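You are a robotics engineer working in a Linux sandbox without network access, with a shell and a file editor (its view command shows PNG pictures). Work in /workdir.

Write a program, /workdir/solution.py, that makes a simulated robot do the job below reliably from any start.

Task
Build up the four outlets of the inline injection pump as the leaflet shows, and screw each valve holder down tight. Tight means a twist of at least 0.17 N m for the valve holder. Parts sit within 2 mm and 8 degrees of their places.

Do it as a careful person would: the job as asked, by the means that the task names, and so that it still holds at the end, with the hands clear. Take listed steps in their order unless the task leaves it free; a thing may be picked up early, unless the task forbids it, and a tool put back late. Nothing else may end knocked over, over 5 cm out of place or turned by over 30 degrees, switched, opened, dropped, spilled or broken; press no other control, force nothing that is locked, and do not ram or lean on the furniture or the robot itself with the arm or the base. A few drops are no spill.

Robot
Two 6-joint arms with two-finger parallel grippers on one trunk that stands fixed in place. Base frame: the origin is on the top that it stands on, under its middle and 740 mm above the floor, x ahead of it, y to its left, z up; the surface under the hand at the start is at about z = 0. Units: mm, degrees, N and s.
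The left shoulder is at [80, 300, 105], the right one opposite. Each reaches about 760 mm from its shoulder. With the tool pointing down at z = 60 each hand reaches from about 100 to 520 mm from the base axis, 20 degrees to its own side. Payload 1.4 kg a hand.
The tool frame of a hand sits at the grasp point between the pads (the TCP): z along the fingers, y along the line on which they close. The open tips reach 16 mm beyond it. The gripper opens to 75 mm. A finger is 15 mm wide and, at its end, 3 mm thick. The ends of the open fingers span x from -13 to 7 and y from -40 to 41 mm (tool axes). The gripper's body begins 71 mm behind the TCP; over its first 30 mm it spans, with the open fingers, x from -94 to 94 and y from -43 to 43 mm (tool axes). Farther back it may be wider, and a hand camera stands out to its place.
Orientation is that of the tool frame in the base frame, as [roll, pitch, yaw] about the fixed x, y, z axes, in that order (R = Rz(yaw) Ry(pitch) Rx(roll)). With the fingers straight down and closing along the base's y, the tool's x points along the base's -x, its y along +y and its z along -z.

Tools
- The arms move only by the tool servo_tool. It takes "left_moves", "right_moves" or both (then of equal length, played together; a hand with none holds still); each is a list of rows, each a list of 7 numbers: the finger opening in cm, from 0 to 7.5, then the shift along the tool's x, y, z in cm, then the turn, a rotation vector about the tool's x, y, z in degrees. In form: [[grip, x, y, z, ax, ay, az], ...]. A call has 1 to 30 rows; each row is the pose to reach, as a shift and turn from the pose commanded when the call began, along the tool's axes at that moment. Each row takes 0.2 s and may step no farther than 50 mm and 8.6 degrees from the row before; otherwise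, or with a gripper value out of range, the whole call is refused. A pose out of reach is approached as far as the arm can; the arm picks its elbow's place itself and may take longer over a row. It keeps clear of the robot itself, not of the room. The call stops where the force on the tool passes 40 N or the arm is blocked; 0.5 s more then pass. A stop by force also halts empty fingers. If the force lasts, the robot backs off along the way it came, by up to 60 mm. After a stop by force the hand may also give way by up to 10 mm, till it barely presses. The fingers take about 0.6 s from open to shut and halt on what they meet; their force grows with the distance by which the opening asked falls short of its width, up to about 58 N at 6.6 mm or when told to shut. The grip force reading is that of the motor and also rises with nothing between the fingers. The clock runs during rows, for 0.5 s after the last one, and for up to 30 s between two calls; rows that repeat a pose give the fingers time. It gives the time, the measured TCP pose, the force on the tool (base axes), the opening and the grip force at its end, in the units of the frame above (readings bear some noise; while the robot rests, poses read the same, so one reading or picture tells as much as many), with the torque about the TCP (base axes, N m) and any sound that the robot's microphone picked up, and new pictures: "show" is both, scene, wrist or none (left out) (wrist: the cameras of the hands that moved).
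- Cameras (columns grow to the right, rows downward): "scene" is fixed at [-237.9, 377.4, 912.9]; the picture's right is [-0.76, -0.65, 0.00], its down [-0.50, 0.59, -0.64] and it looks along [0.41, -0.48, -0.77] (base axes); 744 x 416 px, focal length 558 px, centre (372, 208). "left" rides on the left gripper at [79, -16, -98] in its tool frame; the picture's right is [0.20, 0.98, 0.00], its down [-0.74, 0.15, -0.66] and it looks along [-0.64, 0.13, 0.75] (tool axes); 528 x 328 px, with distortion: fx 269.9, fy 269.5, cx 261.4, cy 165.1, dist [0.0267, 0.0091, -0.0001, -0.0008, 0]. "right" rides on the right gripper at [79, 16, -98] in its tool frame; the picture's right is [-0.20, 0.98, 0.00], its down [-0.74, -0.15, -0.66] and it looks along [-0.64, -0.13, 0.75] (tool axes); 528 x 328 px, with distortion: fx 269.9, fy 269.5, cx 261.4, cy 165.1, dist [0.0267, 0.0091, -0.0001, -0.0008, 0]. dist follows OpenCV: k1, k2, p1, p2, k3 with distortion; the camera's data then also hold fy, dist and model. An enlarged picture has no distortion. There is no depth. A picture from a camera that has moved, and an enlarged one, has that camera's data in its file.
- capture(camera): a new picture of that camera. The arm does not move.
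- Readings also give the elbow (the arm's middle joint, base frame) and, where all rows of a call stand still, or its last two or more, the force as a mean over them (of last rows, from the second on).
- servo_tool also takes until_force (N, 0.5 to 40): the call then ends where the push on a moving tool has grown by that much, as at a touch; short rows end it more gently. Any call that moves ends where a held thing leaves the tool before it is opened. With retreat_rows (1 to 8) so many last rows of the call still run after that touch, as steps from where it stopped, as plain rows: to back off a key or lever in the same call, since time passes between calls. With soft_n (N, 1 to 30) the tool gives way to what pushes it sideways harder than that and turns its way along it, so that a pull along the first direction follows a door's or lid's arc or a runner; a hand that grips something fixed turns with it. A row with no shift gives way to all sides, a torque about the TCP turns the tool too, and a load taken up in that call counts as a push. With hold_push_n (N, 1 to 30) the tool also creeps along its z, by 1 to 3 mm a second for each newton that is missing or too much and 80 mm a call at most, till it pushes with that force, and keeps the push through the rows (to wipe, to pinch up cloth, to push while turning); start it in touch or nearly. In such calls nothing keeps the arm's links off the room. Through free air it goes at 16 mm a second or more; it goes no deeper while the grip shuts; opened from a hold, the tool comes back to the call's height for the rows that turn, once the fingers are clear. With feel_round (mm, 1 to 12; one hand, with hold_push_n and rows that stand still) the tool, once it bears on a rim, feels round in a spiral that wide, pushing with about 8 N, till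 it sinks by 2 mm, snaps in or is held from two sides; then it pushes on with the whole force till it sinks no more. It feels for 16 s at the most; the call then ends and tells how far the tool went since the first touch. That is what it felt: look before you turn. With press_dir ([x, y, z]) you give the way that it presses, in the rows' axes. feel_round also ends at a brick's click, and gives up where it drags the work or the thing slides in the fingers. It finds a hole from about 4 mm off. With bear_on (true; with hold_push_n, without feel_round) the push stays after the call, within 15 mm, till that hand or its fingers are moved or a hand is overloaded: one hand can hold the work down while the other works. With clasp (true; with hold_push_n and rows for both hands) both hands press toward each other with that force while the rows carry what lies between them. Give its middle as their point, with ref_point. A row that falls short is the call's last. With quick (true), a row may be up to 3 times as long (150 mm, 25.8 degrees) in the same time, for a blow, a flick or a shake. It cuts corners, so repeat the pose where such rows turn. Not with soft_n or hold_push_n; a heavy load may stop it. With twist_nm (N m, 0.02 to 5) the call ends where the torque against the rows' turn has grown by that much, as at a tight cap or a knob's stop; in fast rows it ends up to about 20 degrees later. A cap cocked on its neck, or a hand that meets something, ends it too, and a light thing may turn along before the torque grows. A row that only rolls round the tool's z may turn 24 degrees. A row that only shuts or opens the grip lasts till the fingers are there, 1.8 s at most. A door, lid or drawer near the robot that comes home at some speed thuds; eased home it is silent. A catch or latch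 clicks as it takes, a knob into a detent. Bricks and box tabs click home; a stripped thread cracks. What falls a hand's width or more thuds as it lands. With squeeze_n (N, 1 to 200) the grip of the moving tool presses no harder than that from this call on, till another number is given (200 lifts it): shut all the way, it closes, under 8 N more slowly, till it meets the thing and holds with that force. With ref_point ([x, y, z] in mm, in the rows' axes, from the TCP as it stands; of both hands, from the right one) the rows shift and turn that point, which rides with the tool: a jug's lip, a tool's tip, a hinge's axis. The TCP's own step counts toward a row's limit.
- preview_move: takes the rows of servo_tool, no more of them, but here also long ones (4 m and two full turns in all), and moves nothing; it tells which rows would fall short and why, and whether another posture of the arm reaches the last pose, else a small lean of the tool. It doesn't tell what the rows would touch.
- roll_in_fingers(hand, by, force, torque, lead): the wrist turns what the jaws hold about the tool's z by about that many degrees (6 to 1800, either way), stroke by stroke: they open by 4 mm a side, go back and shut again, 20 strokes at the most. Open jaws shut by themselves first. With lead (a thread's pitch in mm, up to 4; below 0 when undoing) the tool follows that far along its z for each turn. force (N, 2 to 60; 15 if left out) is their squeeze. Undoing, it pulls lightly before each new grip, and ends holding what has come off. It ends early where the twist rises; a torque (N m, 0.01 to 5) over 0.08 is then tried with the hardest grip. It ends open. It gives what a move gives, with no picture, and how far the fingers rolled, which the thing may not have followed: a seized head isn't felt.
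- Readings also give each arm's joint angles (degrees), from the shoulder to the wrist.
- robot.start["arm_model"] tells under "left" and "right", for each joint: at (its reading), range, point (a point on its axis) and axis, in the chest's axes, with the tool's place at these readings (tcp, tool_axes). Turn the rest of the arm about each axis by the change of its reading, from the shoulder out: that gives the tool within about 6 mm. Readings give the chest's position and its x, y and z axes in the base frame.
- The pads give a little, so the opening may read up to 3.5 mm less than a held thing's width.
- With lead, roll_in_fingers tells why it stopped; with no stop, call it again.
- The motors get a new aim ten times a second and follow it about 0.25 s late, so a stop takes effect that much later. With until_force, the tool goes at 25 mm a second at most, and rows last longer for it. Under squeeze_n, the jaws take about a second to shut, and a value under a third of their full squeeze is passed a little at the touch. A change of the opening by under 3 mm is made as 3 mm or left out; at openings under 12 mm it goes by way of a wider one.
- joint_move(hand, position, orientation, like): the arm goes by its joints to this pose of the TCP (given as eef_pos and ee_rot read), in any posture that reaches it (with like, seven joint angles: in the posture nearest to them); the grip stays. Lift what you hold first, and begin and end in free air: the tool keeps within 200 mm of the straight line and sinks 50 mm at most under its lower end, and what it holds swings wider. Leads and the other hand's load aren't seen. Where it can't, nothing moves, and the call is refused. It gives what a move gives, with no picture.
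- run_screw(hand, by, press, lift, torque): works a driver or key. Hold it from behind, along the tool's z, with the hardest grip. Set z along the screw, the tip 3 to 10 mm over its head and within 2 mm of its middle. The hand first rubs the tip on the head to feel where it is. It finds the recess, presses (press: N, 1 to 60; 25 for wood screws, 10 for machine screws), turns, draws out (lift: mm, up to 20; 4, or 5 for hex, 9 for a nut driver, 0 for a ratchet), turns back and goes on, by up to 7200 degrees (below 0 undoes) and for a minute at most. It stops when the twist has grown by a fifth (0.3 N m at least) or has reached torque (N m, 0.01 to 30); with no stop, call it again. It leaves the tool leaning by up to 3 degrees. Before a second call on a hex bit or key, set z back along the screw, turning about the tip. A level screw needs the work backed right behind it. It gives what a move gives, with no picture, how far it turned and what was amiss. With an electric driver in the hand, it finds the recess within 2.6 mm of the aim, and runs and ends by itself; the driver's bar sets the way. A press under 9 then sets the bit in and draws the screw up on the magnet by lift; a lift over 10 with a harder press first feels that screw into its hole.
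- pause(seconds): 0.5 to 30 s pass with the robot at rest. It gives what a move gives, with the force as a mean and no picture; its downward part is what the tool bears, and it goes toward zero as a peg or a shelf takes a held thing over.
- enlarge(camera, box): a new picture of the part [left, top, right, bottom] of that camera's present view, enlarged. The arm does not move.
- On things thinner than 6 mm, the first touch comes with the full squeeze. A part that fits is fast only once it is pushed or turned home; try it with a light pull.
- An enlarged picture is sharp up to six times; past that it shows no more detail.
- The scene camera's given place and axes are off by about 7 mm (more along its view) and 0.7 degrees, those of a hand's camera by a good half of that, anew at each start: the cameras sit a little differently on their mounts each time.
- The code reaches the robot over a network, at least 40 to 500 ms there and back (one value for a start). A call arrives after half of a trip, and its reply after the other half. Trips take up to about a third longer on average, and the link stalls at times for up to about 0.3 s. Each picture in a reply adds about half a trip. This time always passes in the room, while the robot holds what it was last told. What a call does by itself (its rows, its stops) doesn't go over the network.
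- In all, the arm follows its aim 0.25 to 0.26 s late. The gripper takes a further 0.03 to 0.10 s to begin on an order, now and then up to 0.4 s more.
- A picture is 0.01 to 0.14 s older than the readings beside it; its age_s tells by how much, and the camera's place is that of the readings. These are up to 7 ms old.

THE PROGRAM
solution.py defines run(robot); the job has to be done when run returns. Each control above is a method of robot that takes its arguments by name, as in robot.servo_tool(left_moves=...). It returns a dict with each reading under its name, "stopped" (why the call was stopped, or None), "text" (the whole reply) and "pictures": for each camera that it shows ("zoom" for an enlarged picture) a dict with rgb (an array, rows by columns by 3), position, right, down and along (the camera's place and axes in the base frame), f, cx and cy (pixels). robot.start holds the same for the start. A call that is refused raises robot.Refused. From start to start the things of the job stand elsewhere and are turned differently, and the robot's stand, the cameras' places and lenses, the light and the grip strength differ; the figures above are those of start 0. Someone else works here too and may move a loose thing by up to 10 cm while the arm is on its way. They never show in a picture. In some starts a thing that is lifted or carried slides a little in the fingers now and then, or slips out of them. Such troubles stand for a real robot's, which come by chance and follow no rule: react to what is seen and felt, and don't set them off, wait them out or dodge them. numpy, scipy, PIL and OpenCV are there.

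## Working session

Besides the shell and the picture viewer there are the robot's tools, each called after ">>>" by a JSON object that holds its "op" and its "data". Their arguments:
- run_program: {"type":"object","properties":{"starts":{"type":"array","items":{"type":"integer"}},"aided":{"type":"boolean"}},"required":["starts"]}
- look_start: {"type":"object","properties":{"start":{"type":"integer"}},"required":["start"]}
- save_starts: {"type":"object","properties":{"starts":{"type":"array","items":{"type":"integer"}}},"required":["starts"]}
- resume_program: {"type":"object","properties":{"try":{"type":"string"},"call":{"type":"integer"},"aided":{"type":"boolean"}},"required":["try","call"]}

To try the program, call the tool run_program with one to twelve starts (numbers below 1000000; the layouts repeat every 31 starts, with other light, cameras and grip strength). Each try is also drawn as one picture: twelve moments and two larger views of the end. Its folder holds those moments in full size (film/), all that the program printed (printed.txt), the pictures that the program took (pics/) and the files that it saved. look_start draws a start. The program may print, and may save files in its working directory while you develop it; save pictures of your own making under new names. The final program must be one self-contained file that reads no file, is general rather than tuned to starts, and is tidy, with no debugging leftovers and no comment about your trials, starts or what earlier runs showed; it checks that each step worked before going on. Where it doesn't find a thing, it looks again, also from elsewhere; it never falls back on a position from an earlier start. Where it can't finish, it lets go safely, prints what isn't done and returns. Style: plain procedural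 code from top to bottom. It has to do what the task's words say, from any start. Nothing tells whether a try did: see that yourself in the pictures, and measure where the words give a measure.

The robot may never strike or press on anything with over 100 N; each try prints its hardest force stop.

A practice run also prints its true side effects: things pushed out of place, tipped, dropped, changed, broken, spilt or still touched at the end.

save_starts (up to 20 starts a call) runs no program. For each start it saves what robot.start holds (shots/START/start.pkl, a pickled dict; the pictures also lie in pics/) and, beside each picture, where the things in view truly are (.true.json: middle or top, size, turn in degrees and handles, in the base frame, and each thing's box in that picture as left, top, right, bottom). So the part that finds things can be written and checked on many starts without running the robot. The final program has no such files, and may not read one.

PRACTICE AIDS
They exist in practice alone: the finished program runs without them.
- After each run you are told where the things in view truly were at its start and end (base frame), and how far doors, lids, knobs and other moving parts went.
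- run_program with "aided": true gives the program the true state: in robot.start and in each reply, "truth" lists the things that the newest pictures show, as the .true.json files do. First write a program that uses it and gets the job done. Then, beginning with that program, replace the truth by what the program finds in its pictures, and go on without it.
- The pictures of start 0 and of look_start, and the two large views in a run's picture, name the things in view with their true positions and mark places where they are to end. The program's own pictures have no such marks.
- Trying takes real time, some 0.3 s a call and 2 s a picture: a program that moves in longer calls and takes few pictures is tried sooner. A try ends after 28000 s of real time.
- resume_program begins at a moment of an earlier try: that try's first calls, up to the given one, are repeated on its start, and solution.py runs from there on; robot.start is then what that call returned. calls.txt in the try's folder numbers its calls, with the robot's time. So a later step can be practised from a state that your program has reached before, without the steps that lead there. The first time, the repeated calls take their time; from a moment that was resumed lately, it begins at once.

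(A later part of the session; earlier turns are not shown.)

```bash
cd /workdir; cat src/d_arm.py src/e_moves.py src/f_looks.py
```

```text
# ---------------------------------------------------------------- the arm's model and its calibration
# The calibration holds six joint offsets, six joint compliances, a twist of the tool and the stand's height and lean.

JOINTS = [0, 1, 3, 4, 5, 6]
EXPECTED = np.r_[[2.5] * 6, 0.01, 0.5, 0.5, 0.8, 0.8, 0.01, 1, 0.5, 1, 0.4, 0.4, 0.4, 1.5, 0.3, 0.3]
PLAY = np.diag(np.square([0.5, 0.5, 0.5, 0.15, 0.15, 0.15]))


def arm_of(hand):
    m, start = S.robot.start['arm_model'][hand], S.robot.start
    return SimpleNamespace(
        hand=hand, chest=from_axes(*start['chest axes'], start['chest position']), zero=np.array(m['at'])[JOINTS],
        axes=unit(np.array(m['axis'])[JOINTS]), points=np.array(m['point'])[JOINTS],
        limits=np.array(m['range'])[JOINTS].T, tool=from_axes(*m['tool_axes'], m['tcp']))


def chain(q):
    """The tool's pose at joint angles q, the joints' points, and the tool's motion for a degree of each joint."""
    arm, T, axes, points = S.arm, S.arm.chest, [], []
    for axis, point, angle in zip(arm.axes, arm.points, q - arm.zero):
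        axes.append(T[:3, :3] @ axis)
        points.append(apply(T, point))
        step = pose(turn=axis * angle)
        step[:3, 3] = point - step[:3, :3] @ point
        T = T @ step
    T = T @ arm.tool
    axes, points = np.array(axes), np.array(points)
    return T, points, np.c_[np.radians(np.cross(axes, T[:3, 3] - points)) @ T[:3, :3], axes @ T[:3, :3]].T


def adjoint(T):
    R = T[:3, :3]
    return np.block([[R, np.radians(np.cross(T[:3, 3], R.T).T)], [0 * R, R]])


def true_chain(q):
    """As chain, for where the calibrated working arm truly is; also how that depends on the calibration."""
    T, p, J = chain(q)
    axes = J[3:].T @ T[:3, :3].T
    masses = np.array([0, 1.3, 1.0, 0.45, 0.4, 0.7])
    centres = np.vstack([(p[:4] + p[1:5]) / 2, p[5], apply(T, (-43, 0, -90))])
    moment = np.cumsum((masses[:, None] * centres)[::-1], 0)[::-1] - np.cumsum(masses[::-1])[::-1, None] * p
    load = (np.cross(moment, (0, 0, -9.81e-3)) * axes).sum(1)
    T, p, J = chain(q + S.cal[:6] + S.cal[6:12] * load)
    T = pose((0, 0, S.cal[18]), (*S.cal[19:21], 0)) @ T @ twist(S.cal[12:18])
    return T, p, J, np.c_[J, J * load, np.eye(6), adjoint(inv(T))[:, 2:5]]


def tool_at(q):
    return S.fix @ true_chain(q)[0]


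def solve(model, goal, q, limits):
    """Joint angles near q at which the model's tool is at the goal, or None."""
    for _ in range(25):
        T, _, J = model(q)[:3]
        error = untwist(inv(T) @ goal)
        if norm(error) < 0.01:
            return q
        step = np.linalg.solve(J.T @ J + 1e-4 * np.eye(6), J.T @ error)
        new = np.clip(q + step * min(1, 30 / np.abs(step).max()), *limits)
        if norm(new - q) < 1e-4:
            break
        q = new
    return None


def joints_for(goal, q=None, margin=1.0):
    """Joint angles that put the working tool truly at the goal, or None."""
    goal = inv(S.fix) @ goal
    if q is None:
        heading = bearing(goal[:3, 3])
        side = np.sign(S.arm.axes[0, 2])
        q = np.r_[side * heading, 15, 80, 60, 90, side * np.clip(wrap(heading - yaw_of(goal) + 180), -110, 110)]
    return solve(true_chain, goal, q, S.arm.limits + [[margin], [-margin]])


def foot_of(arm):
    return apply(arm.chest, arm.points[0]) * (1, 1, 0)


def bearing(point):
    x, y, _ = point - foot_of(S.arm)
    return np.degrees(np.arctan2(y, x))


def calibrate():
    """Fit the calibration and the poses of pump and board to all sightings of them."""
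    n, table = len(EXPECTED), inv(S.pump.pose) @ S.table.pose
    anchors = list({id(s.anchor): s.anchor for s in S.sightings}.values())
    for tolerance in (3000, 1000, 300, 100, 40, 40, 40):
        H = np.diag(1 / np.square(np.r_[EXPECTED, np.tile([14, 14, 0.7, 5], len(anchors))]))
        pull = H @ np.r_[-S.cal, np.ravel([untwist(inv(a.pose) @ a.spotted)[[0, 1, 2, 5]] for a in anchors])]
        for s in S.sightings:
            T, _, _, by_cal = true_chain(s.q)
            k = n + 4 * [a is s.anchor for a in anchors].index(True)
            J = np.zeros((6, len(H)))
            J[:, :n], J[:, k:k + 4] = by_cal, -adjoint(inv(s.tool))[:, (0, 1, 2, 5)]
            error = untwist(inv(T) @ s.anchor.pose @ s.tool)
            W = s.weight / (1 + error @ s.weight @ error / tolerance)
            H += J.T @ W @ J
            pull += J.T @ W @ error
        x = np.linalg.solve(H, pull)
        S.cal = S.cal + x[:n]
        for a, d in zip(anchors, x[n:].reshape(-1, 4)):
            a.pose = a.pose @ flat(*d)
    S.fix, S.table.pose = np.eye(4), S.pump.pose @ table


# ---------------------------------------------------------------- moves

def reading():
    T = pose(S.reply[S.arm.hand + '_eef_pos'])
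    T[:3, :3] = Rotation.from_euler('xyz', S.reply[S.arm.hand + '_ee_rot'], degrees=True).as_matrix()
    return T


def note(reply):
    """Take in a reply. The joint angles are made finer by the reading of the tool's pose."""
    S.reply, hand = reply, S.arm.hand
    q = np.array(reply[hand + '_joint angles'])[JOINTS]
    fine = solve(chain, reading(), q, np.array([q - 3, q + 3]))
    S.q, S.width = q if fine is None else fine, reply[hand + '_width']


def tool():
    return tool_at(S.q)


def fingertips():
    return apply(tool(), (0, 0, TIP))


def between(waypoints, mm, degrees):
    """Joint angles along the waypoints, in steps no longer than given."""
    steps = []
    for a, b in zip(waypoints, waypoints[1:]):
        poses = [chain(q)[0] for q in np.linspace(a, b, 5)]
        size = [untwist(inv(A) @ B) for A, B in zip(poses, poses[1:])]
        n = int(4 * max(max(norm(d[:3]) / mm, norm(d[3:]) / degrees) for d in size)) + 1
        steps += list(np.linspace(a, b, n + 1)[1:])
    return steps


def rows_for(start, steps):
    """The robot's rows for the steps. A turn that passes 180 degrees is carried on."""
    origin, rows = inv(chain(start)[0]), [np.zeros(7)]
    for q in steps:
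        d = untwist(origin @ chain(q)[0])
        turn = min((d[3:], d[3:] - 360 * unit(d[3:])), key=lambda turn: norm(turn - rows[-1][4:]))
        rows.append(np.r_[S.opening / 10, d[:3] / 10, turn])
    return {S.arm.hand + '_moves': np.array(rows[1:]).tolist()}


def play(steps, opening=None, **options):
    """Run through the joint angles, a row each. A part that gets lost is a trouble, and so is a stop not asked for."""
    S.opening = opening or S.opening
    steps = between([S.q] + list(steps), 45, 8.2)
    for k in range(0, len(steps), 30):
        asked = {key: value for key, value in options.items() if key != 'show' or k + 30 >= len(steps)}
        note(S.robot.servo_tool(**rows_for(steps[k - 1] if k else S.q, steps[k:k + 30]), **asked))
        if S.held and S.width < S.opening + 2:
            name, S.held = S.held.kind.name, None
            raise RuntimeError(f'a {name} has slipped out of the fingers')
        if S.reply['stopped'] and 'twist_nm' in options:
            return
        if S.reply['stopped'] or 'would meet' in S.reply['text']:
            S.barred.append(S.q)
            S.knocked = bool(S.reply['stopped'])
            raise RuntimeError('the arm has been stopped on its way')
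    S.lag = np.clip(S.q - steps[-1] + 0.9 * S.lag, -0.3, 0.3)


def allowed(way):
    """Whether the robot would go the whole way without coming too near itself."""
    steps = between(way, 60, 20)
    return 'short' not in S.robot.preview_move(**rows_for(S.q, steps[::-1 - len(steps) // 30][::-1]))['text']


def clamp(width, **options):
    play([S.q] * 3, width - 7, squeeze_n=SQUEEZE, **options)


def let_go(opening, **options):
    S.held = None
    play([S.q] * 3, opening, squeeze_n=200, **options)


def straight(goal, mm=8.0):
    """Joint angles along the straight line to the goal, as far as the arm reaches."""
    steps, start = [S.q], tool()
    d = untwist(inv(start) @ goal)
    for share in np.linspace(0, 1, int(max(norm(d[:3]) / mm, norm(d[3:]) / 5)) + 2)[1:]:
        q = joints_for(start @ twist(d * share), steps[-1], 0.0)
        if q is None:
            break
        steps.append(q)
    return steps[1:] or steps


def rise(height):
    play(straight(shifted(tool(), height)))


def creep(goal, **options):
    steps = straight(goal, 1.5)
    play(steps + steps[-1:], **options)


def rocking(q):
    """Joint angles that rock about q ever less. That frees the joints of most of the lag that friction has left."""
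    return [q + 0.7 * S.lag + share * np.array([0.5, 0.4, -0.8, 0.6, 0.8, 0.8]) for share in (1, -0.8, 0.6, -0.4, 0.2, 0)]


def settle(goal, **options):
    q = joints_for(goal, S.q, 0.0)
    need(q is not None, 'a place is out of reach')
    play(straight(goal, 6)[:-1] + rocking(q), **options)


def leaned(T, angle):
    """The pose with the fingers turned outward, away from the arm's base, about their tips."""
    tips, heading = apply(T, (0, 0, TIP)), np.radians(bearing(T[:3, 3]))
    return pose(tips, angle * np.array([np.sin(heading), -np.cos(heading), 0])) @ pose(-tips) @ T


def within_reach(T, q=None):
    """Joint angles for the pose, leaned as little as need be, or None."""
    for angle in range(0, 46, 3):
        found = joints_for(leaned(T, angle), q, 3.0)
        if found is not None:
            return found
    return None


# ---------------------------------------------------------------- keeping clear

def pose_of(part):
    return part.anchor.pose @ part.place


def things(spare=None):
    """The pump, the board and the parts whose places are known, as (pose, shape)."""
    return [(a.pose, a.form) for a in (S.pump, S.board)] + [
        (pose_of(p), p.kind.form) for p in S.parts if p.anchor and p is not spare]


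def furniture():
    return [(pose(foot_of(S.arm)), ARM_FOOT), (pose(foot_of(S.other)), IDLE_ARM), (flat(0, 0), MAST)]


def obstacles(spare=None):
    """All that the hand keeps clear of. Behind the work, where the leaflets lean, it does not go at all."""
    back = max(apply(S.board.pose, BOARD.corners)[:, 0].max(), S.pump.pose[0, 3] + 90, S.back)
    return things(spare) + furniture() + [(flat(0, 0), TABLE), (flat(back, 0), LEAFLETS)]


def hand_points(width):
    """Points over the hand, in the tool frame."""
    points = []
    for z in (TIP, 13, 7, 0, -9, -20, -31, -43, -56, -66):
        back = np.interp(-z, (-TIP, 4, 28, 43, 56), (-5.6, -21, -42, -64, -95))
        for y in (width / 2, width / 2 + np.interp(-z, (-TIP, 5, 66), (3, 6.6, 30))):
            points += [(x, s * y, z) for x in np.linspace(back, 6.5, 4 + int(-back / 12)) for s in (1, -1)]
    points += [(x, y, z) for x in np.linspace(-95, 8, 6) for y in (-43, -15, 15, 43) for z in (-68, -92)]
    points += [np.add(p, (-43, 0, 0)) for z in (-120, -155, -190) for p in polygon(32, z, 6)]
    points += [S.camera[:3, 3] + (3, 0, -12) + s * 18 * axis for axis in np.eye(3) for s in (1, -1)]
    return np.array(points, float)


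def clearance(q, points, solids, least):
    """The hand's room at q, as a multiple of what it should have: least at the fingertips, more behind them."""
    T, joints = true_chain(q)[:2]
    p, upper = apply(S.fix @ T, points), joints[2] - joints[1]
    along = np.clip((p - joints[1]) @ upper / (upper @ upper), 0, 1)
    own = min(norm(p - joints[1] - np.outer(along, upper), axis=1).min() - 36, distances(p, furniture()[:1]).min())
    forearm = distances(np.linspace(joints[2], joints[4], 12), solids).min() - 32
    room = distances(p, solids) / (least + 0.07 * np.clip(12 - points[:, 2], 0, 80))
    return min(room.min(), own / 20, forearm / 10, *(norm(q - barred) / 15 for barred in S.barred))


def route(start, goal, width):
    """The lowest free way between two postures, up, across and down, or None."""
    points, solids, best = hand_points(width), obstacles(), (0.3, None)
    if S.held:
        points = np.vstack([points, apply(inv(S.hold), S.held.kind.form.corners[::3])])
    ends = [tool_at(q) for q in (start, goal)]
    for height in (0, 45, 60, 80, 100, 130, 160, 185, 205, 225, 245, 265):
        tops = [q if T[2, 3] >= height else within_reach(shifted(T, height - T[2, 3]), q)
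                for q, T in zip((start, goal), ends)]
        if any(q is None for q in tops):
            continue
        upright = [q for q in between([start, tops[0]], 14, 8) + between([tops[1], goal], 14, 8)
                   if min(norm(tool_at(q)[:3, 3] - T[:3, 3]) for T in ends) > 12]
        room = min([clearance(q, points, solids, 9) for q in tops[:1] + between(tops, 14, 8)]
                   + [2 * clearance(q, points, solids, 1.5) for q in upright])
        if room > best[0]:
            best = (room + 0.05, [start, *tops, goal])
        if room >= 1:
            break
    return best[1]


def follow(way, opening=None, **options):
    corners = [q for k, q in enumerate(way) if k == 0 or norm(q - way[k - 1]) > 1e-6]
    steps = sum((between([a, b], 30, 7) + [b] for a, b in zip(corners, corners[1:])), [])
    play(steps + rocking(way[-1]), opening, **options)


def travel(goal, opening=None, **options):
    """Go to a pose of the tool, leaned as its reach asks, by the lowest free way."""
    S.fix = np.eye(4)
    q = within_reach(goal)
    way = None if q is None else route(S.q, q, max(S.width, opening or 0))
    if q is not None and not (way and allowed(way)):
        S.barred.append(q)
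        way = None
    need(way, 'there is no free way')
    follow(way, opening, **options)


# ---------------------------------------------------------------- looking with the hand camera

def hand_picture(raw, q, width):
    pic = prepare(raw, tool_at(q) @ S.camera)
    pic.q, pic.width = q, width
    return aim(pic)


def aim(pic, T=None):
    """Set the picture's camera, and the fingers in front of it, by the present calibration or by a tool's pose."""
    T = tool_at(pic.q) if T is None else T
    pic.camera, pic.cover = T @ S.camera, [(T, fingers(round(pic.width), 1.2))]
    return pic


def pictures(point=None, zoom=3.0):
    """The hand camera's present picture, and an enlarged one round the point."""
    hand = S.arm.hand
    raw = S.reply['pictures'].get(hand) or S.robot.capture(camera=hand)['pictures'][hand]
    pics = [hand_picture(raw, S.q, S.width)]
    if point is not None:
        size = np.array(pics[0].rgb.shape[1::-1])
        middle = np.clip(project(pics[0], point), size / zoom / 2, size - size / zoom / 2)
        corners = np.r_[middle - size / zoom / 2, middle + size / zoom / 2]
        pics.append(hand_picture(S.robot.enlarge(camera=hand, box=corners.tolist())['pictures']['zoom'], S.q, S.width))
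    return pics


def find_fingers(pics):
    """Set where the camera is on the hand, by the fingers' outline in pictures with the same opening."""
    edges = []
    for s in (1, -1):
        y = pics[0].width / 2 + 0.07
        edges += line((5.5, s * y, 15.5), (-5, s * y, 15.5)) + line((-6.5, s * y, 14.3), (-21, s * y, -5.3))
        edges += line((6.43, s * (y + 3.26), 12.5), (6.69, s * (y + 5.87), -2.5))
        edges += line((6.2, s * (y + 0.4), 15.6), (6.5, s * (y + 2.2), 15.9)) * 2
    form = shape(edges, [], step=0.8)
    mean = SimpleNamespace(**vars(pics[0]))
    mean.im = np.percentile([features(pic.rgb, 0.7) for pic in pics], 70, axis=0).astype('f4') * np.float32([1, 0, 0])
    mean.gx, mean.gy = gradients(mean.im)
    mean.camera, mean.cover = S.camera, []
    points, ways = outline(edges, 1.5, np.zeros(3))
    normals = normals_of(mean, points, ways)[1]
    shifts = np.stack(np.meshgrid(*[np.arange(-10, 10.1, 1.0)] * 3), -1).reshape(-1, 3)
    g = contrast(mean, project(mean, points[:, None] + shifts), normals)
    start = pose(shifts[(g / (g + 0.05)).mean(0).argmax()])
    found = fit([mean], [(start, form)], [], start, (3, 3, 3, 0.2, 0.2, 0.2), (1.5, 1, 1, 0.7, 0.7, 0.7))
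    S.camera = inv(found.motion @ start) @ S.camera
    return found.score


def held_thing():
    return [(tool() @ inv(S.hold), S.held.kind.form)] if S.held else []


def locate(pics, anchor, wide=0.0):
    """Correct the tool's pose by the pump or the board in the pictures, searching as wide as given. Gives the fit."""
    own = [p for p in S.parts if p.anchor is anchor is S.board]
    shown = [(anchor.pose, anchor.form)] + [(pose_of(p), p.kind.form) for p in own]
    others = [(pose_of(p), p.kind.form) for p in S.parts if p.anchor and not p.anchor is anchor is S.board]
    others += [(a.pose, a.form) for a in (S.pump, S.board) if a is not anchor] + held_thing()
    T, start = tool_at(pics[0].q), np.eye(4)
    if wide:
        start = align(pics[0], shown, others, wide)
        found = fit(pics, [(start @ P, form) for P, form in shown], others, start @ T, (8, 8, 8, 3, 3, 3),
                    (5, 4, 4, 3, 3, 2, 2, 1.5, 1, 0.7, 0.7))
    else:
        found = fit(pics, shown, others, T, (1.5, 1.5, 1.5, 0.15, 0.15, 0.15), (3, 2, 1.5, 1, 0.7, 0.4))
    found.good = found.score > 0.35 and found.count > 60
    if found.good:
        S.fix = inv(found.motion @ start) @ S.fix
        spread = inv(found.info + np.eye(6) * 1e-2) * 2 + PLAY
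        found.sighting = SimpleNamespace(q=pics[0].q, anchor=anchor, weight=inv(spread),
                                         tool=inv(anchor.pose) @ tool_at(pics[0].q))
        for pic in pics:
            aim(pic).doubt = 0.25
    return found


def locate_nearer(pics, point):
    """Correct the tool's pose by whichever of pump and board is nearer to the point and shows."""
    for anchor in sorted((S.pump, S.board), key=lambda a: norm(a.pose[:2, 3] - point[:2])):
        if locate(pics, anchor).good:
            break
    return pics


def look(anchor, point, zoom=3.0, learn=False):
    """Pictures round the point, with the tool's pose corrected by the anchor. To learn keeps that for calibrating."""
    pics = pictures(point, zoom)
    if anchor is S.table:
        return locate_nearer(pics, point)
    found = locate(pics, anchor)
    if not found.good:
        found = locate(pics, anchor, 4)
    if not found.good:
        S.moved = anchor
        raise RuntimeError(f'the {anchor.name} is not where it was')
    if learn:
        S.sightings.append(found.sighting)
    return pics


def shows(pic, points, screens):
    """How well the picture shows each point: not behind the screens, and less at its rim, from afar or at a slant."""
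    eye, seen = pic.camera[:3, 3], in_view(pic, points)
    if seen.any():
        seen[seen] = ~hidden(points[seen], eye, screens + pic.cover)
    uv = project(pic, points)
    inside = np.minimum(uv, pic.rgb.shape[1::-1] - uv).min(1).clip(0, 45) / 45
    return seen * inside * unit(eye - points)[:, 2].clip(0) ** 1.5 * np.minimum(1, 280 / norm(eye - points, axis=1))


def best_view(point, distances, worth, earlier, wary):
    """The way to the posture, unlike the earlier pictures', whose view of the point has most worth, or None.

    A wary view keeps high over all that is not known yet, and over the holders to come.
    """
    S.fix, options = np.eye(4), []
    rays = unit(np.array([(0, -0.37, 1), (0, -0.17, 1), (-0.45, -0.33, 1), (0.45, -0.33, 1)]))
    for turn, lean in itertools.product(range(-105, 106, 35), range(-24, 37, 12)):
        R = flat(0, 0, 0, bearing(point)) @ pose(turn=(0, -lean, 0)) @ flat(0, 0, 0, turn) @ FLIP
        turned_by = [norm(untwist(inv(R) @ tool_at(pic.q))[3:]) for pic in earlier]
        for ray, distance in itertools.product(rays, distances):
            T = pose(point - apply(R @ S.camera, ray * distance)) @ R
            eye = aim(S.lens, T).camera[:3, 3]
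            novelty = min([1] + [0.1 + wary * angle / 70 + 1.5 * norm(unit(pic.camera[:3, 3] - point) - unit(eye - point))
                                 for pic, angle in zip(earlier, turned_by)])
            if apply(T, (0, 0, TIP))[2] > 110 * wary:
                options.append((novelty * worth(S.lens), T))
    points, solids = hand_points(75), obstacles() + [(S.pump.pose, CROWN)] * wary
    for merit, T in sorted(options, key=lambda option: -option[0]):
        q = joints_for(T, None, 3.0) if merit > 0 else None
        way = q is not None and clearance(q, points, solids, 12 + 10 * wary) >= 1 and route(S.q, q, 75)
        if way and allowed(way):
            return way
    return None


def views_of(points, count, distances, screens, zoom=None):
    """The pictures of the points from up to count postures. With a zoom they are near views, and enlarged too."""
    views, middle = [], points.mean(0)
    for _ in range(count):
        way = best_view(middle, distances, lambda pic: shows(pic, points, screens).sum(),
                        [view[0] for view in views], not zoom)
        if way:
            follow(way, None if S.held else 75, show='wrist')
            views.append(pictures(middle, zoom) if zoom else pictures())
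    return views


def register(views, point):
    """Set the cameras of several views as well as the pump or the board in them allows."""
    for pics in views:
        S.fix = np.eye(4)
        locate_nearer([aim(pic) for pic in pics], point)
    S.fix = np.eye(4)
    return views


def middle_of(k, T):
    return apply(T, (0, 0, k.height / 2))


def refit(pics, part, T, sigma, reaches):
    """Fit a part that is not held, starting from pose T. The motions are along level axes through its middle."""
    found = fit(pics, [(T, part.kind.form)], things(part), pose(middle_of(part.kind, T)), sigma, reaches)
    found.pose = found.motion @ T
    return found


def check_hold(pics):
    """See whether the held part has slid or turned in the fingers, and go by that from now on."""
    k, T = S.held.kind, tool() @ inv(S.hold)

    def fit_from(slide, sigma):
        start = T @ pose((0, 0, k.waist)) @ twist(slide) @ pose((0, 0, -k.waist))
        found = fit(pics, [(start, k.form)], things(), start @ pose((0, 0, k.waist)), sigma, (2, 1.5, 1, 0.6, 0.4))
        found.pose = found.motion @ start
        return found

    best = fit_from(np.zeros(6), (0.6, 0.3, 0.6, 0.5, 1.5, 2))
    if best.score < 0.5:
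        slides = [(x, 0, z, 0, pivot, 0) for x in (-3, 0, 3) for z in (-5, -2.5, 0, 2.5) for pivot in (-12, 0, 12)]
        other = max((fit_from(slide, (2, 0.3, 2, 1, 6, 8)) for slide in slides), key=lambda found: found.score)
        best = other if other.score > best.score + 0.1 else best
    change = untwist(inv(T) @ best.pose)
    if best.score > 0.4 and (norm(change[:3]) > 1.2 or norm(change[3:5]) > 3):
        S.hold = inv(best.pose) @ tool()
```

```bash
cd /workdir; cat src/g_survey.py src/h_plan.py
```

```text
# ---------------------------------------------------------------- finding the work

def kind(name, form, colour, height, home, width, waist, bite, gates, release, seat, play, rests, slack):
    """colour: its brightness and colour contrasts, less those of the table.
    home: the row on the board and the height of the foot there.
    width, waist, bite: the fingers close on that width at that height, and their tips reach so far beyond it.
    gates, release, seat: the foot's heights over the pump where it may catch, where it is let go and where it sits.
    play: how much higher it may seem in a picture and still be in place.
    rests: the leans at which it rests on a flat top. slack: the lean from which it falls back on its foot."""
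    return SimpleNamespace(**locals(), reversible=form is WASHER or form is SPRING)


BLACK, STEEL, COPPER, BRASS = (-1.15, -0.19, -0.08), (-0.45, -0.13, -0.04), (-0.45, 0.66, -0.14), (-0.45, 0.57, 0.24)
KINDS = [kind('pump barrel', BARREL, BLACK, 47.3, (-78, 12), 22, 43, 5, (0, -22.5), -34, -60, 2.5, (0, 85.4, 180), 3),
         kind('delivery valve', VALVE, STEEL, 22.3, (-22, 12), 14, 11.3, 4.3, (0,), -5.5, -12.7, 2, (0, 109), 28),
         kind('copper washer', WASHER, COPPER, 2, (30, 20), 22, 1, 2.3, (9.5, 3.5), 0.6, -8.5, 2, (0,), 45),
         kind('valve spring', SPRING, BLACK, 19, (80, 12), 11.5, 13, 5, (9.5,), 4, 3.3, 7.5, (0, 90), 14),
         kind('valve holder', HOLDER, BRASS, 47, None, 22, 27, 5, (22, 3.5), 1.5, -7, 7.5, (0, 90), 10)]
SQUEEZE = 35


def bore(i, z=0.0, yaw=0.0):
    return S.pump.pose @ flat(BORES[i], 0, z, yaw)


def scene_pictures():
    """The scene camera's view, in four enlarged pieces."""
    h, w = S.robot.start['pictures']['scene']['rgb'].shape[:2]
    boxes = [[x * w, y * h, (x + 0.53) * w, (y + 0.53) * h] for x in (0, 0.47) for y in (0, 0.47)]
    return [prepare(S.robot.enlarge(camera='scene', box=b)['pictures']['zoom']) for b in boxes]


def spot(pics, anchor, centre, half, yaws):
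    """Set the pump's or the board's rough pose from the pictures."""
    T = sweep(pics, anchor.form, np.r_[centre[:2], anchor.height], half, 3, yaws)
    found = fit(pics, [(T, anchor.form)], [], T, (5, 5, 0.1, 0.5, 0.5, 3), (5, 4, 3))
    anchor.pose = anchor.spotted = level(found.motion @ T, anchor.height)


def face_pump(pics):
    """Turn the pump's pose round if its governor, which has the colour of its top, shows at the other end."""
    top, governor = grid((0, 0), (100, 0), 50, 0)[0], grid((-128, 0), (10, 20), 5, -15).reshape(-1, 3)
    poses, misfits = [S.pump.pose, S.pump.pose @ flat(0, 0, 0, 180)], []
    for T in poses:
        misfit = [1.0]
        for pic in pics:
            a, b = (p[in_view(pic, p) & ~hidden(p, pic.camera[:3, 3], pic.cover)]
                    for p in (apply(T, top), apply(T, governor)))
            if len(a):
                misfit += list(norm((colours(pic, b) - np.median(colours(pic, a), 0)) * (0.3, 1, 1), axis=1))
        misfits.append(np.mean(np.minimum(misfit, 0.4)))
    S.pump.pose = poses[np.argmin(misfits)]


def overviews(anchor):
    half, z = ((90, 90), 25) if anchor is S.board else ((110, 22), 1)
    points = apply(anchor.pose, grid((0, 0), half, 22, z).reshape(-1, 3))
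    screens = [(a.pose, a.form) for a in (S.pump, S.board) if a is not anchor]
    return [view[0] for view in views_of(points, 4, (200, 240, 290), screens)]


def surroundings(pics):
    """More pictures, so that with the given ones they show the work and the table all round it."""
    places = CELLS[::5, ::5].reshape(-1, 3)
    places = places[(distances(places, things(), 200) < 170) & (norm(places - foot_of(S.arm), axis=1) < 500)]
    places[:, 2] = floor_under(places) + 6
    places = places[(distances(places, obstacles()) > 3) & (places[:, 0] > 0)]
    screens, near, more = things()[:2] + furniture(), norm(places[:, None] - places, axis=2) < 100, []
    wanted = np.prod([1 - shows(aim(pic), places, screens) for pic in pics], axis=0)
    while len(more) < 12 and (near @ wanted).max() > 5:
        patch = near[(near @ wanted).argmax()]
        way = best_view(np.average(places, 0, wanted * patch), (250, 310),
                        lambda pic: wanted * (0.3 + patch) @ shows(pic, places, screens), [], True)
        if way:
            follow(way, 75, show='wrist')
            more += pictures()
            wanted *= 1 - shows(more[-1], places, screens)
        wanted[patch] *= 0.7
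    return more


def measure(pics, reaches):
    """Calibrate on pictures of the pump and the board, which may show so many degrees off, round by round."""
    earlier = S.sightings
    for reach in reaches:
        S.sightings = list(earlier)
        for pic, anchor in itertools.product(pics, (S.pump, S.board)):
            S.fix = np.eye(4)
            found = locate([aim(pic)], anchor, reach)
            if found.score > 0.55 and found.count > (200 if anchor is S.pump else 800):
                S.sightings.append(found.sighting)
        calibrate()
    for anchor in (S.pump, S.board):
        need(sum(s.anchor is anchor for s in S.sightings) > 1, f'the {anchor.name} was not found')


def find_again(anchor):
    """Find the pump or the board after it has been moved."""
    former = SimpleNamespace(**vars(anchor))
    for s in S.sightings:
        if s.anchor is anchor:
            s.anchor = former
    yaws = yaw_of(anchor.pose) + np.arange(-45, 46, 3.0)
    spot(overviews(anchor) + scene_pictures(), anchor, anchor.pose[:3, 3], (130, 130), yaws)
    measure(overviews(anchor), (6, 4))


def choose_arm(hand):
    S.arm, S.other = arm_of(hand), arm_of('left' if hand == 'right' else 'right')
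    raw = S.robot.start['pictures'][hand]
    note(S.robot.start)
    S.camera = inv(reading()) @ from_axes(raw['right'], raw['down'], raw['along'], raw['position'])
    S.lens, S.lag = hand_picture(raw, S.q, 75), 0


def make_room():
    """Draw the hand on the pump's side back from the leaflets, and swing the other aside if it is near the board."""
    hands = ('left', 'right') if S.pump.pose[1, 3] < 0 else ('right', 'left')
    for hand, back, aside in zip(hands, ((-30, 0, 110), (-100, 0, 50)), (55, 0)):
        choose_arm(hand)
        if not aside or abs(foot_of(S.arm)[1] - S.board.pose[1, 3]) < 420:
            q = within_reach(pose(back) @ tool(), S.q)
            follow([S.q, q, q - (aside, 0, 0, 0, 0, 0)])


def survey():
    """Find the pump and the board, and calibrate the arm and its camera on them."""
    pics = scene_pictures()
    for anchor in (S.pump, S.board):
        spot(pics, anchor, (300, 0), (250, 820), np.arange(0, 360, 4.0))
    face_pump(pics)
    make_room()
    seen = overviews(S.board) + overviews(S.pump)
    find_fingers(seen)
    measure(seen, (10, 4, 3))
    more = surroundings(seen)
    measure(more, (4,))
    S.before = [aim(pic) for pic in seen + more]
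    map_table(S.before)
    search(S.before)


def begin(robot):
    S.robot, S.cal, S.fix, S.held, S.sightings = robot, np.zeros(len(EXPECTED)), np.eye(4), None, []
    S.opening, S.bare, S.taken, S.moved, S.barred, S.back = 75, False, False, None, [], 0
    S.last_seen, S.knocked = None, False
    choose_arm('right')
    S.table = SimpleNamespace(name='table', pose=np.eye(4))
    S.pump = SimpleNamespace(name='pump', form=PUMP, height=PUMP_TOP, pose=None)
    S.board = SimpleNamespace(name='parts board', form=BOARD, height=0.0, pose=None)
    S.parts = [SimpleNamespace(kind=k, anchor=k.home and S.board, place=k.home and flat(k.home[0], v, k.home[1]),
                               bore=None, tight=False, misses=0) for k in KINDS for v in COLUMNS]


# ---------------------------------------------------------------- the bare table

CELL = 5.0
CELLS = grid((200, 0), (350, 850), CELL, 0)


def map_table(pics):
    """Mark where the pictures show bare table, and where they show only something else."""
    places, shown = CELLS.reshape(-1, 3), []
    for pic in pics:
        eye = pic.camera[:3, 3]
        seen = in_view(pic, places) & (norm(places - eye, axis=1) < 2.2 * eye[2])
        seen[seen] = ~hidden(places[seen] + (0, 0, 1), eye, things() + pic.cover)
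        uv = project(pic, CELLS)
        rough = cv2.dilate(np.sqrt((pic.gx ** 2 + pic.gy ** 2).sum(2)), None)
        shown.append((seen.reshape(CELLS.shape[:2]), sample(cv2.blur(pic.im, (3, 3)), uv), sample(rough, uv)))
    if S.bare is False:
        near = distances(places, things()).reshape(CELLS.shape[:2]) < 50
        S.beige = np.median(np.vstack([colour[seen & near] for seen, colour, _ in shown]), 0)
    for seen, colour, rough in shown:
        plain = (norm((colour - S.beige) * (0.08, 1, 1), axis=2) < 0.09) & (rough < 0.05)
        S.bare, S.taken = S.bare | seen & plain, S.taken | seen & ~plain


def over_clutter(points):
    """Whether any of the points is low over a part of the table that is not bare."""
    cells = np.round((points[points[:, 2] < 40, :2] - CELLS[0, 0, :2]) / CELL).astype(int)
    clutter = cv2.morphologyEx((S.taken & ~S.bare).astype('u1'), cv2.MORPH_OPEN, np.ones((3, 3)))
    return clutter[cells[:, 1].clip(0, len(clutter) - 1), cells[:, 0].clip(0, len(clutter[0]) - 1)].any()


def free_spots(count):
    """Places on the bare table, in easy reach and with room about them, the best first."""
    bare = cv2.morphologyEx(S.bare.astype('u1'), cv2.MORPH_CLOSE, np.ones((2, 2)))
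    room = cv2.distanceTransform(bare, cv2.DIST_L2, 3) * CELL
    reach = norm(CELLS - foot_of(S.arm), axis=2)
    usable = (room > 22) & (reach > 150) & (reach < 400)
    solids = [(T, form) for T, form in obstacles() if form is not TABLE]
    if usable.any():
        room[usable] = np.minimum(room[usable] + 10, distances(CELLS[usable] + (0, 0, 5), solids))
    merit, spots = np.where(usable & (room > 30), room - np.abs(reach - 240) / 5, -np.inf), []
    while len(spots) < count and merit.max() > -np.inf:
        spots.append(CELLS[np.unravel_index(merit.argmax(), merit.shape)])
        merit[norm(CELLS - spots[-1], axis=2) < 45] = -np.inf
    return spots


# ---------------------------------------------------------------- planning grips
# A hold is the tool's pose in the frame of the part between the fingers. The fingers close along the part's y and may
# be tilted about that line: for reach, or to take up a part that lies.

TILTS = [0] + [s * tilt for tilt in (4, 8, 12, 16, 20, 25, 30, 36, 42, 48, 55, 63, 72, 85, 100, 115, 130, 150)
               for s in (1, -1)]
NO_WAY = (np.inf, None)


def cheapest(options):
    return min(options, key=lambda option: option[0], default=NO_WAY)


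def hold_of(k, tilt, share=1.0):
    """The hold at a tilt and with a share of the full bite, and the width there. From the side, a valve is taken by
    its flange."""
    waist, width = (2.2, 22) if k.form is VALVE and abs(tilt) > 30 else (k.waist, k.width)
    return pose((0, 0, waist), (0, -tilt, 0)) @ FLIP @ pose((-0.4, 0, share * k.bite - TIP)), width


def cost_of(T, rises, points, solids):
    """How awkward the tool's pose and the rises above it are; infinite if out of reach or without room."""
    if T[2, 2] > -0.4 or abs(wrap(bearing(T[:3, 3]) - yaw_of(T) + 180)) > 135:
        return np.inf
    if distances(apply(shifted(T, rises[0]), points[::3]), solids).min() < 0:
        return np.inf
    q, room = None, 2.5
    for height in rises:
        q = joints_for(shifted(T, height), q, 3.0)
        room = 0 if q is None else min(room, clearance(q, points, solids, 0.8))
        if room < 0.55:
            return np.inf
    return 10 / room ** 2 + (q[5] / 100) ** 2


def out_of_sight(k, P, T):
    """The share of a part at pose P that the pump hides from the camera as the tool comes down to pose T."""
    top = apply(P, k.form.corners[::7] + (0, 0, 0.5))
    return np.mean([hidden(top, apply(shifted(T, height), S.camera[:3, 3]), things()[:1]) for height in (0, 50)])


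def grips(k, P, solids, most_tilt=180):
    """The ways to take a part at pose P, the straightest first: cost, turn of the part's frame, hold and width."""
    lean = lean_of(P)
    yaws = np.arange(0, 360, 60.0 if k.form is HOLDER and lean < 30 else 10.0)
    turns = [flat(0, 0, 0, yaw + np.degrees(np.arctan2(P[2, 1], P[2, 0])) * (lean >= 30)) for yaw in yaws]
    if k.reversible and lean > 60:
        turns += [pose((0, 0, k.height)) @ FLIP @ turn for turn in turns]
    turns = [turn for turn in turns if abs((P @ turn)[2, 1]) < 0.55]
    for tilt in [tilt for tilt in TILTS if abs(tilt) <= most_tilt]:
        for share in (1.0, 0.6, 0.25):
            hold, width = hold_of(k, tilt, share)
            points = np.vstack([hand_points(width + (11 if k.form is HOLDER else 8)), hand_points(width - 2)[:48]])
            cost, turn = cheapest((cost_of(P @ turn @ hold, (1, 15, 36)[:2 + (k.form is BARREL)], points, solids)
                                   + 30 * (P @ turn)[2, 1] ** 2 + 20 * out_of_sight(k, P, P @ turn @ hold), turn)
                                  for turn in turns)
            if cost < np.inf:
                yield cost + abs(tilt) / 3 + 8 * (1 - share), turn, hold, width
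                break


def lowest_finger(hold):
    points = apply(hold, hand_points(22))
    return points[norm(points[:, :2], axis=1) < 32, 2].min()


def release_height(k, hold):
    return max(k.release, 0.4 - lowest_finger(hold))


def swing(i, hold, solids):
    """The longest row of yaws, falling, through which the hand can turn a holder in bore i."""
    points, rows = hand_points(33), [[]]
    for yaw in bearing(bore(i)[:3, 3]) - yaw_of(S.pump.pose) + np.arange(130, -131, -10):
        if cost_of(bore(i, 0, yaw) @ hold, (-6, 3), points, solids) < np.inf:
            rows[-1].append(yaw)
        else:
            rows.append([])
    return max(rows, key=len)


def into_bore(k, hold, i, solids):
    """The cost and the best yaw for setting a part that is held so into bore i."""
    release, points = release_height(k, hold), hand_points(k.width + 8)
    if release > k.gates[-1] - 1.5:
        return NO_WAY
    if k.form is HOLDER:
        yaws = swing(i, hold, solids)
        likings = [(yaw, max(0, 120 - yaw + yaws[-1]) / 10) for yaw in yaws[:-6]]
    else:
        likings = [(yaw, (wrap(yaw - 90) / 60) ** 2) for yaw in range(0, 360, 10)]
    return cheapest((cost_of(bore(i, 0, yaw) @ hold, (release + 1.2, k.gates[0] + 7), points, solids) + liking, yaw)
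                    for yaw, liking in likings)


def places_aside(k, hold, leans, solids):
    """The poses on the bare table at which a part that is held so can be set down at one of the leans."""
    points, spots = hand_points(32), free_spots(8)
    for lean in np.copysign(leans, hold[0, 2]):
        for place in spots:
            poses = [pose(place) @ resting(k, lean, heading) for heading in range(0, 360, 15)]
            costs = [cost_of(P @ hold, (1.5, 25), points, solids) for P in poses]
            for n in np.argsort(costs):
                if costs[n] < np.inf and not over_clutter(apply(poses[n] @ hold, points)):
                    yield poses[n]


def place_to_stand(k, hold, solids):
    return next(places_aside(k, hold, (0, k.slack / 2, k.slack), solids), None)


def place_to_lie(k, hold, solids):
    """A place to lay the part down from which it can be taken up so as to stand it."""
    for P, _ in zip(places_aside(k, hold, k.rests[1:2], solids), range(30)):
        for _, _, next_hold, _ in grips(k, P, solids, 50 + k.slack):
            if place_to_stand(k, next_hold, solids) is not None:
                return P
    return None


def plan(part, i):
    """How to grip the part so that it goes into bore i, or else so that it can be set down to be gripped anew."""
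    k, solids, best, options = part.kind, obstacles(part), NO_WAY, []
    for cost, *grip in grips(k, pose_of(part), solids):
        tilt = lean_of(grip[1] @ FLIP)
        if best[0] < 5 + tilt / 3:
            break
        options.append((cost, grip))
        if tilt < 60:
            best = cheapest([best, (cost + into_bore(k, grip[1], i, solids)[0], grip)])
    if best[0] < np.inf:
        return best[1]
    for place_for in (place_to_stand, place_to_lie):
        for _, grip in sorted(options, key=lambda option: option[0])[:6]:
            if place_for(k, grip[1], solids) is not None:
                return grip
    return None
```

```bash
cd /workdir; cat src/i_handle.py
```

```text
# ---------------------------------------------------------------- taking and setting down

def put(part, T):
    """Note the part's pose. On the board it goes with the board."""
    u, v, _ = apply(inv(S.board.pose), middle_of(part.kind, T))
    part.anchor, part.bore = S.board if abs(u) < 100 and abs(v) < 95 else S.table, None
    part.place, S.back = inv(part.anchor.pose) @ T, max(S.back, T[0, 3] + 30)


def watch(part, first=False, shift=np.eye(4)):
    """Look at a part that is about to be taken, and note just where it is. On the table it is its own landmark."""
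    k, T, on_table = part.kind, shift @ pose_of(part), part.anchor is S.table
    if on_table and not first:
        pics = pictures(middle_of(k, T), 2.6)
    else:
        pics = look(part.anchor, middle_of(k, T), 2.6, first)
    if first:
        T = pose((apply(align(pics[1], [(T, k.form)], things(part), 3), middle_of(k, T)) - middle_of(k, T)) * (1, 1, 0)) @ T
    found = refit(pics, part, T, (1.5, 1.5, 0.7 if on_table else 0.05, 0.2, 0.2, 4), (2.5, 2, 1.5, 1, 0.6, 0.4))
    part.place = inv(part.anchor.pose) @ found.pose
    return found.score > 0.33 or found.count < 20


def take(part, turn, hold, width):
    """Line the open fingers up with the part by eye, close them and lift it."""
    k = part.kind
    over = max(apply(pose_of(part), k.form.corners)[:, 2].max() + 10, 70) - apply(pose_of(part) @ turn @ hold, (0, 0, TIP))[2]
    travel(shifted(pose_of(part) @ turn @ hold, over), width + (11 if k.form is HOLDER else 8), show='wrist')
    there = watch(part, first=True)
    if there:
        play(straight(shifted(pose_of(part) @ turn @ hold, 5)))
    for _ in range(4):
        if there:
            settle(pose_of(part) @ turn @ hold, show='wrist')
            there = watch(part)
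        error = untwist(inv(pose_of(part) @ turn @ hold) @ tool())
        if norm(error[:2]) < 0.9 and abs(error[2]) < min(0.8, k.bite / 4):
            break
    if not there:
        part.anchor, S.last_seen = None, middle_of(k, pose_of(part))
        raise RuntimeError(f'a {k.name} is not where it was')
    need(norm(error[:3]) < 3, f'the fingers did not get round a {k.name}')
    clamp(width, show='wrist')
    need(-3.5 < S.width - width < 4, f'the fingers did not close on a {k.name}')
    off_centre = apply(inv(tool()) @ pose_of(part) @ turn, (0, 0, k.waist))[1]
    watch(part, shift=pose(-off_centre * tool()[:3, 1]))
    S.hold = inv(pose_of(part) @ turn) @ tool()
    S.held, part.anchor, part.misses = part, None, 0
    rise(36 if k.form is BARREL else 15)


def carry(goal):
    """Take the held part to the goal: low as far as a free spot on the way, so as not to go high over other parts."""
    S.fix = np.eye(4)
    here, there = tool()[:3, 3], goal[:3, 3]
    detour, place = cheapest((norm((p - here)[:2]) + norm((p - there)[:2]) - norm((there - here)[:2]), p)
                             for p in free_spots(14))
    end, way = within_reach(goal), None
    if end is not None and detour < 200 and floor_under(here[None])[0] > 0:
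        turned_with_arm = flat(*place[:2], here[2], bearing(place) - bearing(here)) @ pose(-here) @ tool()
        via = within_reach(turned_with_arm)
        low = None if via is None else route(S.q, via, S.width)
        high = low and route(low[2], end, S.width)
        way = high and low[:2] + high
    if way and allowed(way):
        follow(way, show='wrist')
    else:
        travel(goal, show='wrist')


def set_aside():
    """Set the held part down on the bare table, standing if that can be done, and see how it has come to rest."""
    k, solids = S.held.kind, obstacles()
    P = place_to_stand(k, S.hold, solids)
    if P is None:
        P = place_to_lie(k, S.hold, solids)
    need(P is not None, f'there is no place to set a {k.name} down')
    travel(shifted(P @ S.hold, 15), show='wrist')
    check_hold(look(S.table, middle_of(k, P) + (0, 0, 15), 2.3))
    creep(P @ S.hold)
    let_go(S.width + 10)
    rise(k.height + 10)
    need(examine(middle_of(k, P)), f'a {k.name} that was set down is not there')


# ---------------------------------------------------------------- into the bore

PECKS = [(0, 0), (0, 0)] + [(r * np.cos(a), 0.7 * r * np.sin(a)) for r in (1.1, 2.3)
                            for a in np.radians((0, 180, 60, 240, 120, 300))]


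def foot_in_bore(i):
    """Look at the held part over bore i. Gives where its foot is, from the middle of the mouth."""
    check_hold(look(S.pump, apply(tool(), (0, 0, TIP + 4)), 2.4))
    return (inv(bore(i)) @ tool() @ inv(S.hold))[:3, 3]


def lower(i, yaw):
    """Lower the held part into bore i. Where it catches it is drawn back and tried a little to the side."""
    k, part = S.held.kind, S.held
    part.misses += 1
    carry(bore(i, k.gates[0] + 7, yaw) @ S.hold)
    check_hold(look(S.pump, apply(tool(), (0, 0, TIP + 4)), 2.4, learn=True))
    for gate in k.gates:
        for x, y in PECKS:
            aim_at = bore(i, 0, yaw) @ pose((x, y, 0))
            for _ in range(2):
                settle(shifted(aim_at, gate + 2.5) @ S.hold, show='wrist')
                if norm(foot_in_bore(i)[:2] - apply(inv(bore(i)), aim_at[:3, 3])[:2]) < 0.8:
                    break
            depth = max(gate - 3.5, release_height(k, S.hold))
            creep(shifted(aim_at, depth) @ S.hold, show='wrist')
            if foot_in_bore(i)[2] < depth + 1.5:
                break
            rise(3)
        else:
            raise RuntimeError(f'a {k.name} does not go into bore {i + 1}')
    if depth > release_height(k, S.hold) + 0.5:
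        creep(shifted(aim_at, release_height(k, S.hold)) @ S.hold)


def seat(part, i):
    part.anchor, part.bore, part.place = S.pump, i, flat(BORES[i], 0, part.kind.seat)
    S.barred = []


def sits(part, i):
    """Look into bore i. Tells whether the part sits in it as it should."""
    rim = apply(bore(i), polygon(9, -7, 12))
    for pics in views_of(rim, 1, (150, 180), things()[:1], 4):
        if locate(pics, S.pump).good:
            found = refit(pics, part, bore(i, part.kind.seat), (0.7, 0.7, 1.5, 1, 1, 0.01), (3, 2, 1, 0.6, 0.4))
            return found.score * plausible(pics[1:], part, found.pose) > 0.5 and found.x[2] < part.kind.play
    return False


def tap(i, yaw, hold):
    """Press a valve or a washer that has caught in the mouth down with the fingertips, one each side of the valve."""
    touch = bore(i, -lowest_finger(hold), yaw) @ hold
    travel(shifted(touch, 24), 17.5, show='wrist')
    look(S.pump, bore(i)[:3, 3])
    settle(shifted(touch, 18), show='wrist')
    look(S.pump, bore(i)[:3, 3])
    creep(shifted(touch, -1.5))
    rise(25)


def fit_part(i, yaw):
    """Set the held part into bore i and see that it sits."""
    part, k = S.held, S.held.kind
    lower(i, yaw)
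    if k.form is HOLDER:
        return start_thread(i, yaw)
    let_go(k.width + 7)
    seat(part, i)
    rise(k.height - k.waist + 15)
    calibrate()
    for taps_left in (2, 1, 0) if k.form is VALVE or k.form is WASHER else (0,):
        if sits(part, i):
            return
        if taps_left:
            tap(i, yaw, S.hold)
    part.anchor = part.bore = None
    examine(bore(i)[:3, 3])
    need(kind_due(i) is not k, f'a {k.name} does not sit in bore {i + 1}')


# ---------------------------------------------------------------- screwing

PITCH, THREAD_START = 1.5, -0.9


def arc(i, hold, start, end):
    """Joint angles that take the hand about bore i from one (height, yaw) of the holder to another."""
    steps = [S.q]
    for z, yaw in np.linspace(start, end, int(abs(end[1] - start[1]) / 7) + 2)[1:]:
        steps.append(joints_for(bore(i, z, yaw) @ hold, steps[-1], 0.0))
        need(steps[-1] is not None, 'a turn is out of reach')
    return steps[1:]


def turn_holder(i, hold, z, angle, **options):
    """Turn the gripped holder clockwise by the angle, following its thread. Gives its height and yaw after that."""
    start = yaw_of(inv(bore(i)) @ tool() @ inv(hold))
    play(arc(i, hold, (z, start), (z - PITCH * angle / 360, start - angle)), **options)
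    end = start - angle + wrap(yaw_of(inv(bore(i)) @ tool() @ inv(hold)) - start + angle)
    return z - PITCH * (start - end) / 360, end


def start_thread(i, yaw):
    """Set the held holder on its thread and give it a first turn before letting go."""
    part = S.held
    creep(bore(i, THREAD_START - 0.5, yaw) @ S.hold)
    z, end = turn_holder(i, S.hold, THREAD_START - 0.5, min(120, yaw - swing(i, S.hold, obstacles())[-1]), twist_nm=0.3)
    let_go(33)
    seat(part, i)
    part.place = flat(BORES[i], 0, z + 0.5, end)


def watch_holder(part, learn=False):
    """Look at a holder in its bore. Gives its height and the yaw of its flats."""
    pics = look(S.pump, middle_of(part.kind, pose_of(part)), 2.3, learn)
    found = max((refit(pics, part, pose_of(part) @ flat(0, 0, 0, yaw), (0.2, 0.2, 1, 0.2, 0.2, 6), (2, 1.5, 1, 0.6, 0.4))
                 for yaw in (0, 20, 40)), key=lambda found: found.score)
    if found.score < 0.35:
        part.anchor, part.bore, S.last_seen = None, None, middle_of(part.kind, pose_of(part))
        raise RuntimeError('a valve holder is not in its bore')
    seen = inv(S.pump.pose) @ found.pose
    part.place = flat(BORES[part.bore], 0, seen[2, 3], yaw_of(seen))
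    return seen[2, 3], yaw_of(seen)


def twist_felt():
    return S.reply[S.arm.hand + '_moment'][2]


def screw(part):
    """Screw a holder down stroke by stroke, and then in small steps till its twist is well over what is asked."""
    i, k, solids = part.bore, part.kind, obstacles(part)
    holds = [hold_of(k, tilt)[0] for tilt in (0, 4, 8, 12, 16, 20, 25)]
    _, hold, yaws = cheapest((n - min(len(yaws), 19), hold, yaws)
                             for n, hold in enumerate(holds) for yaws in [swing(i, hold, solids)])
    need(len(yaws) > 8, f'the hand cannot turn a holder in bore {i + 1}')
    z, flats = part.place[2, 3], yaw_of(part.place)
    now = inv(bore(i, z)) @ tool() @ inv(hold)
    if norm(apply(now, (0, 0, k.waist)) - (0, 0, k.waist)) > 8 or S.width < 30:
        travel(bore(i, z + 32, yaws[0] - (yaws[0] - flats) % 60) @ hold, 33, show='wrist')
        z, flats = watch_holder(part)
        now = flat(0, 0, 0, yaws[0] - (yaws[0] - flats) % 60)
    play(straight(bore(i, z, yaw_of(now)) @ hold))
    for _ in range(30):
        start = yaws[0] - (yaws[0] - flats) % 60
        now = yaws[0] - 130 + wrap(yaw_of(inv(bore(i)) @ tool() @ inv(hold)) - yaws[0] + 130)
        play(arc(i, hold, (z, now), (z, start)))
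        settle(bore(i, z, start) @ hold, show='wrist')
        z, flats = watch_holder(part, learn=True)
        start += wrap(flats - start, 60)
        play(straight(bore(i, z, start) @ hold))
        clamp(k.width)
        idle = twist_felt()
        z, flats = turn_holder(i, hold, z, min(180, start - yaws[-1]), twist_nm=0.3)
        while S.reply['stopped'] or twist_felt() - idle > 0.12:
            flats = flats + 360 * round((start - 90 - flats) / 360)
            part.tight = z < k.seat + 1.5 and twist_felt() - idle > 0.34
            if part.tight or flats < yaws[-1] or S.width > k.width + 1:
                break
            z, flats = turn_holder(i, hold, z, 5)
        let_go(33)
        part.place = flat(BORES[i], 0, z, flats)
        if part.tight:
            rise(35)
            return calibrate()
    raise RuntimeError(f'the valve holder in bore {i + 1} does not get tight')
```

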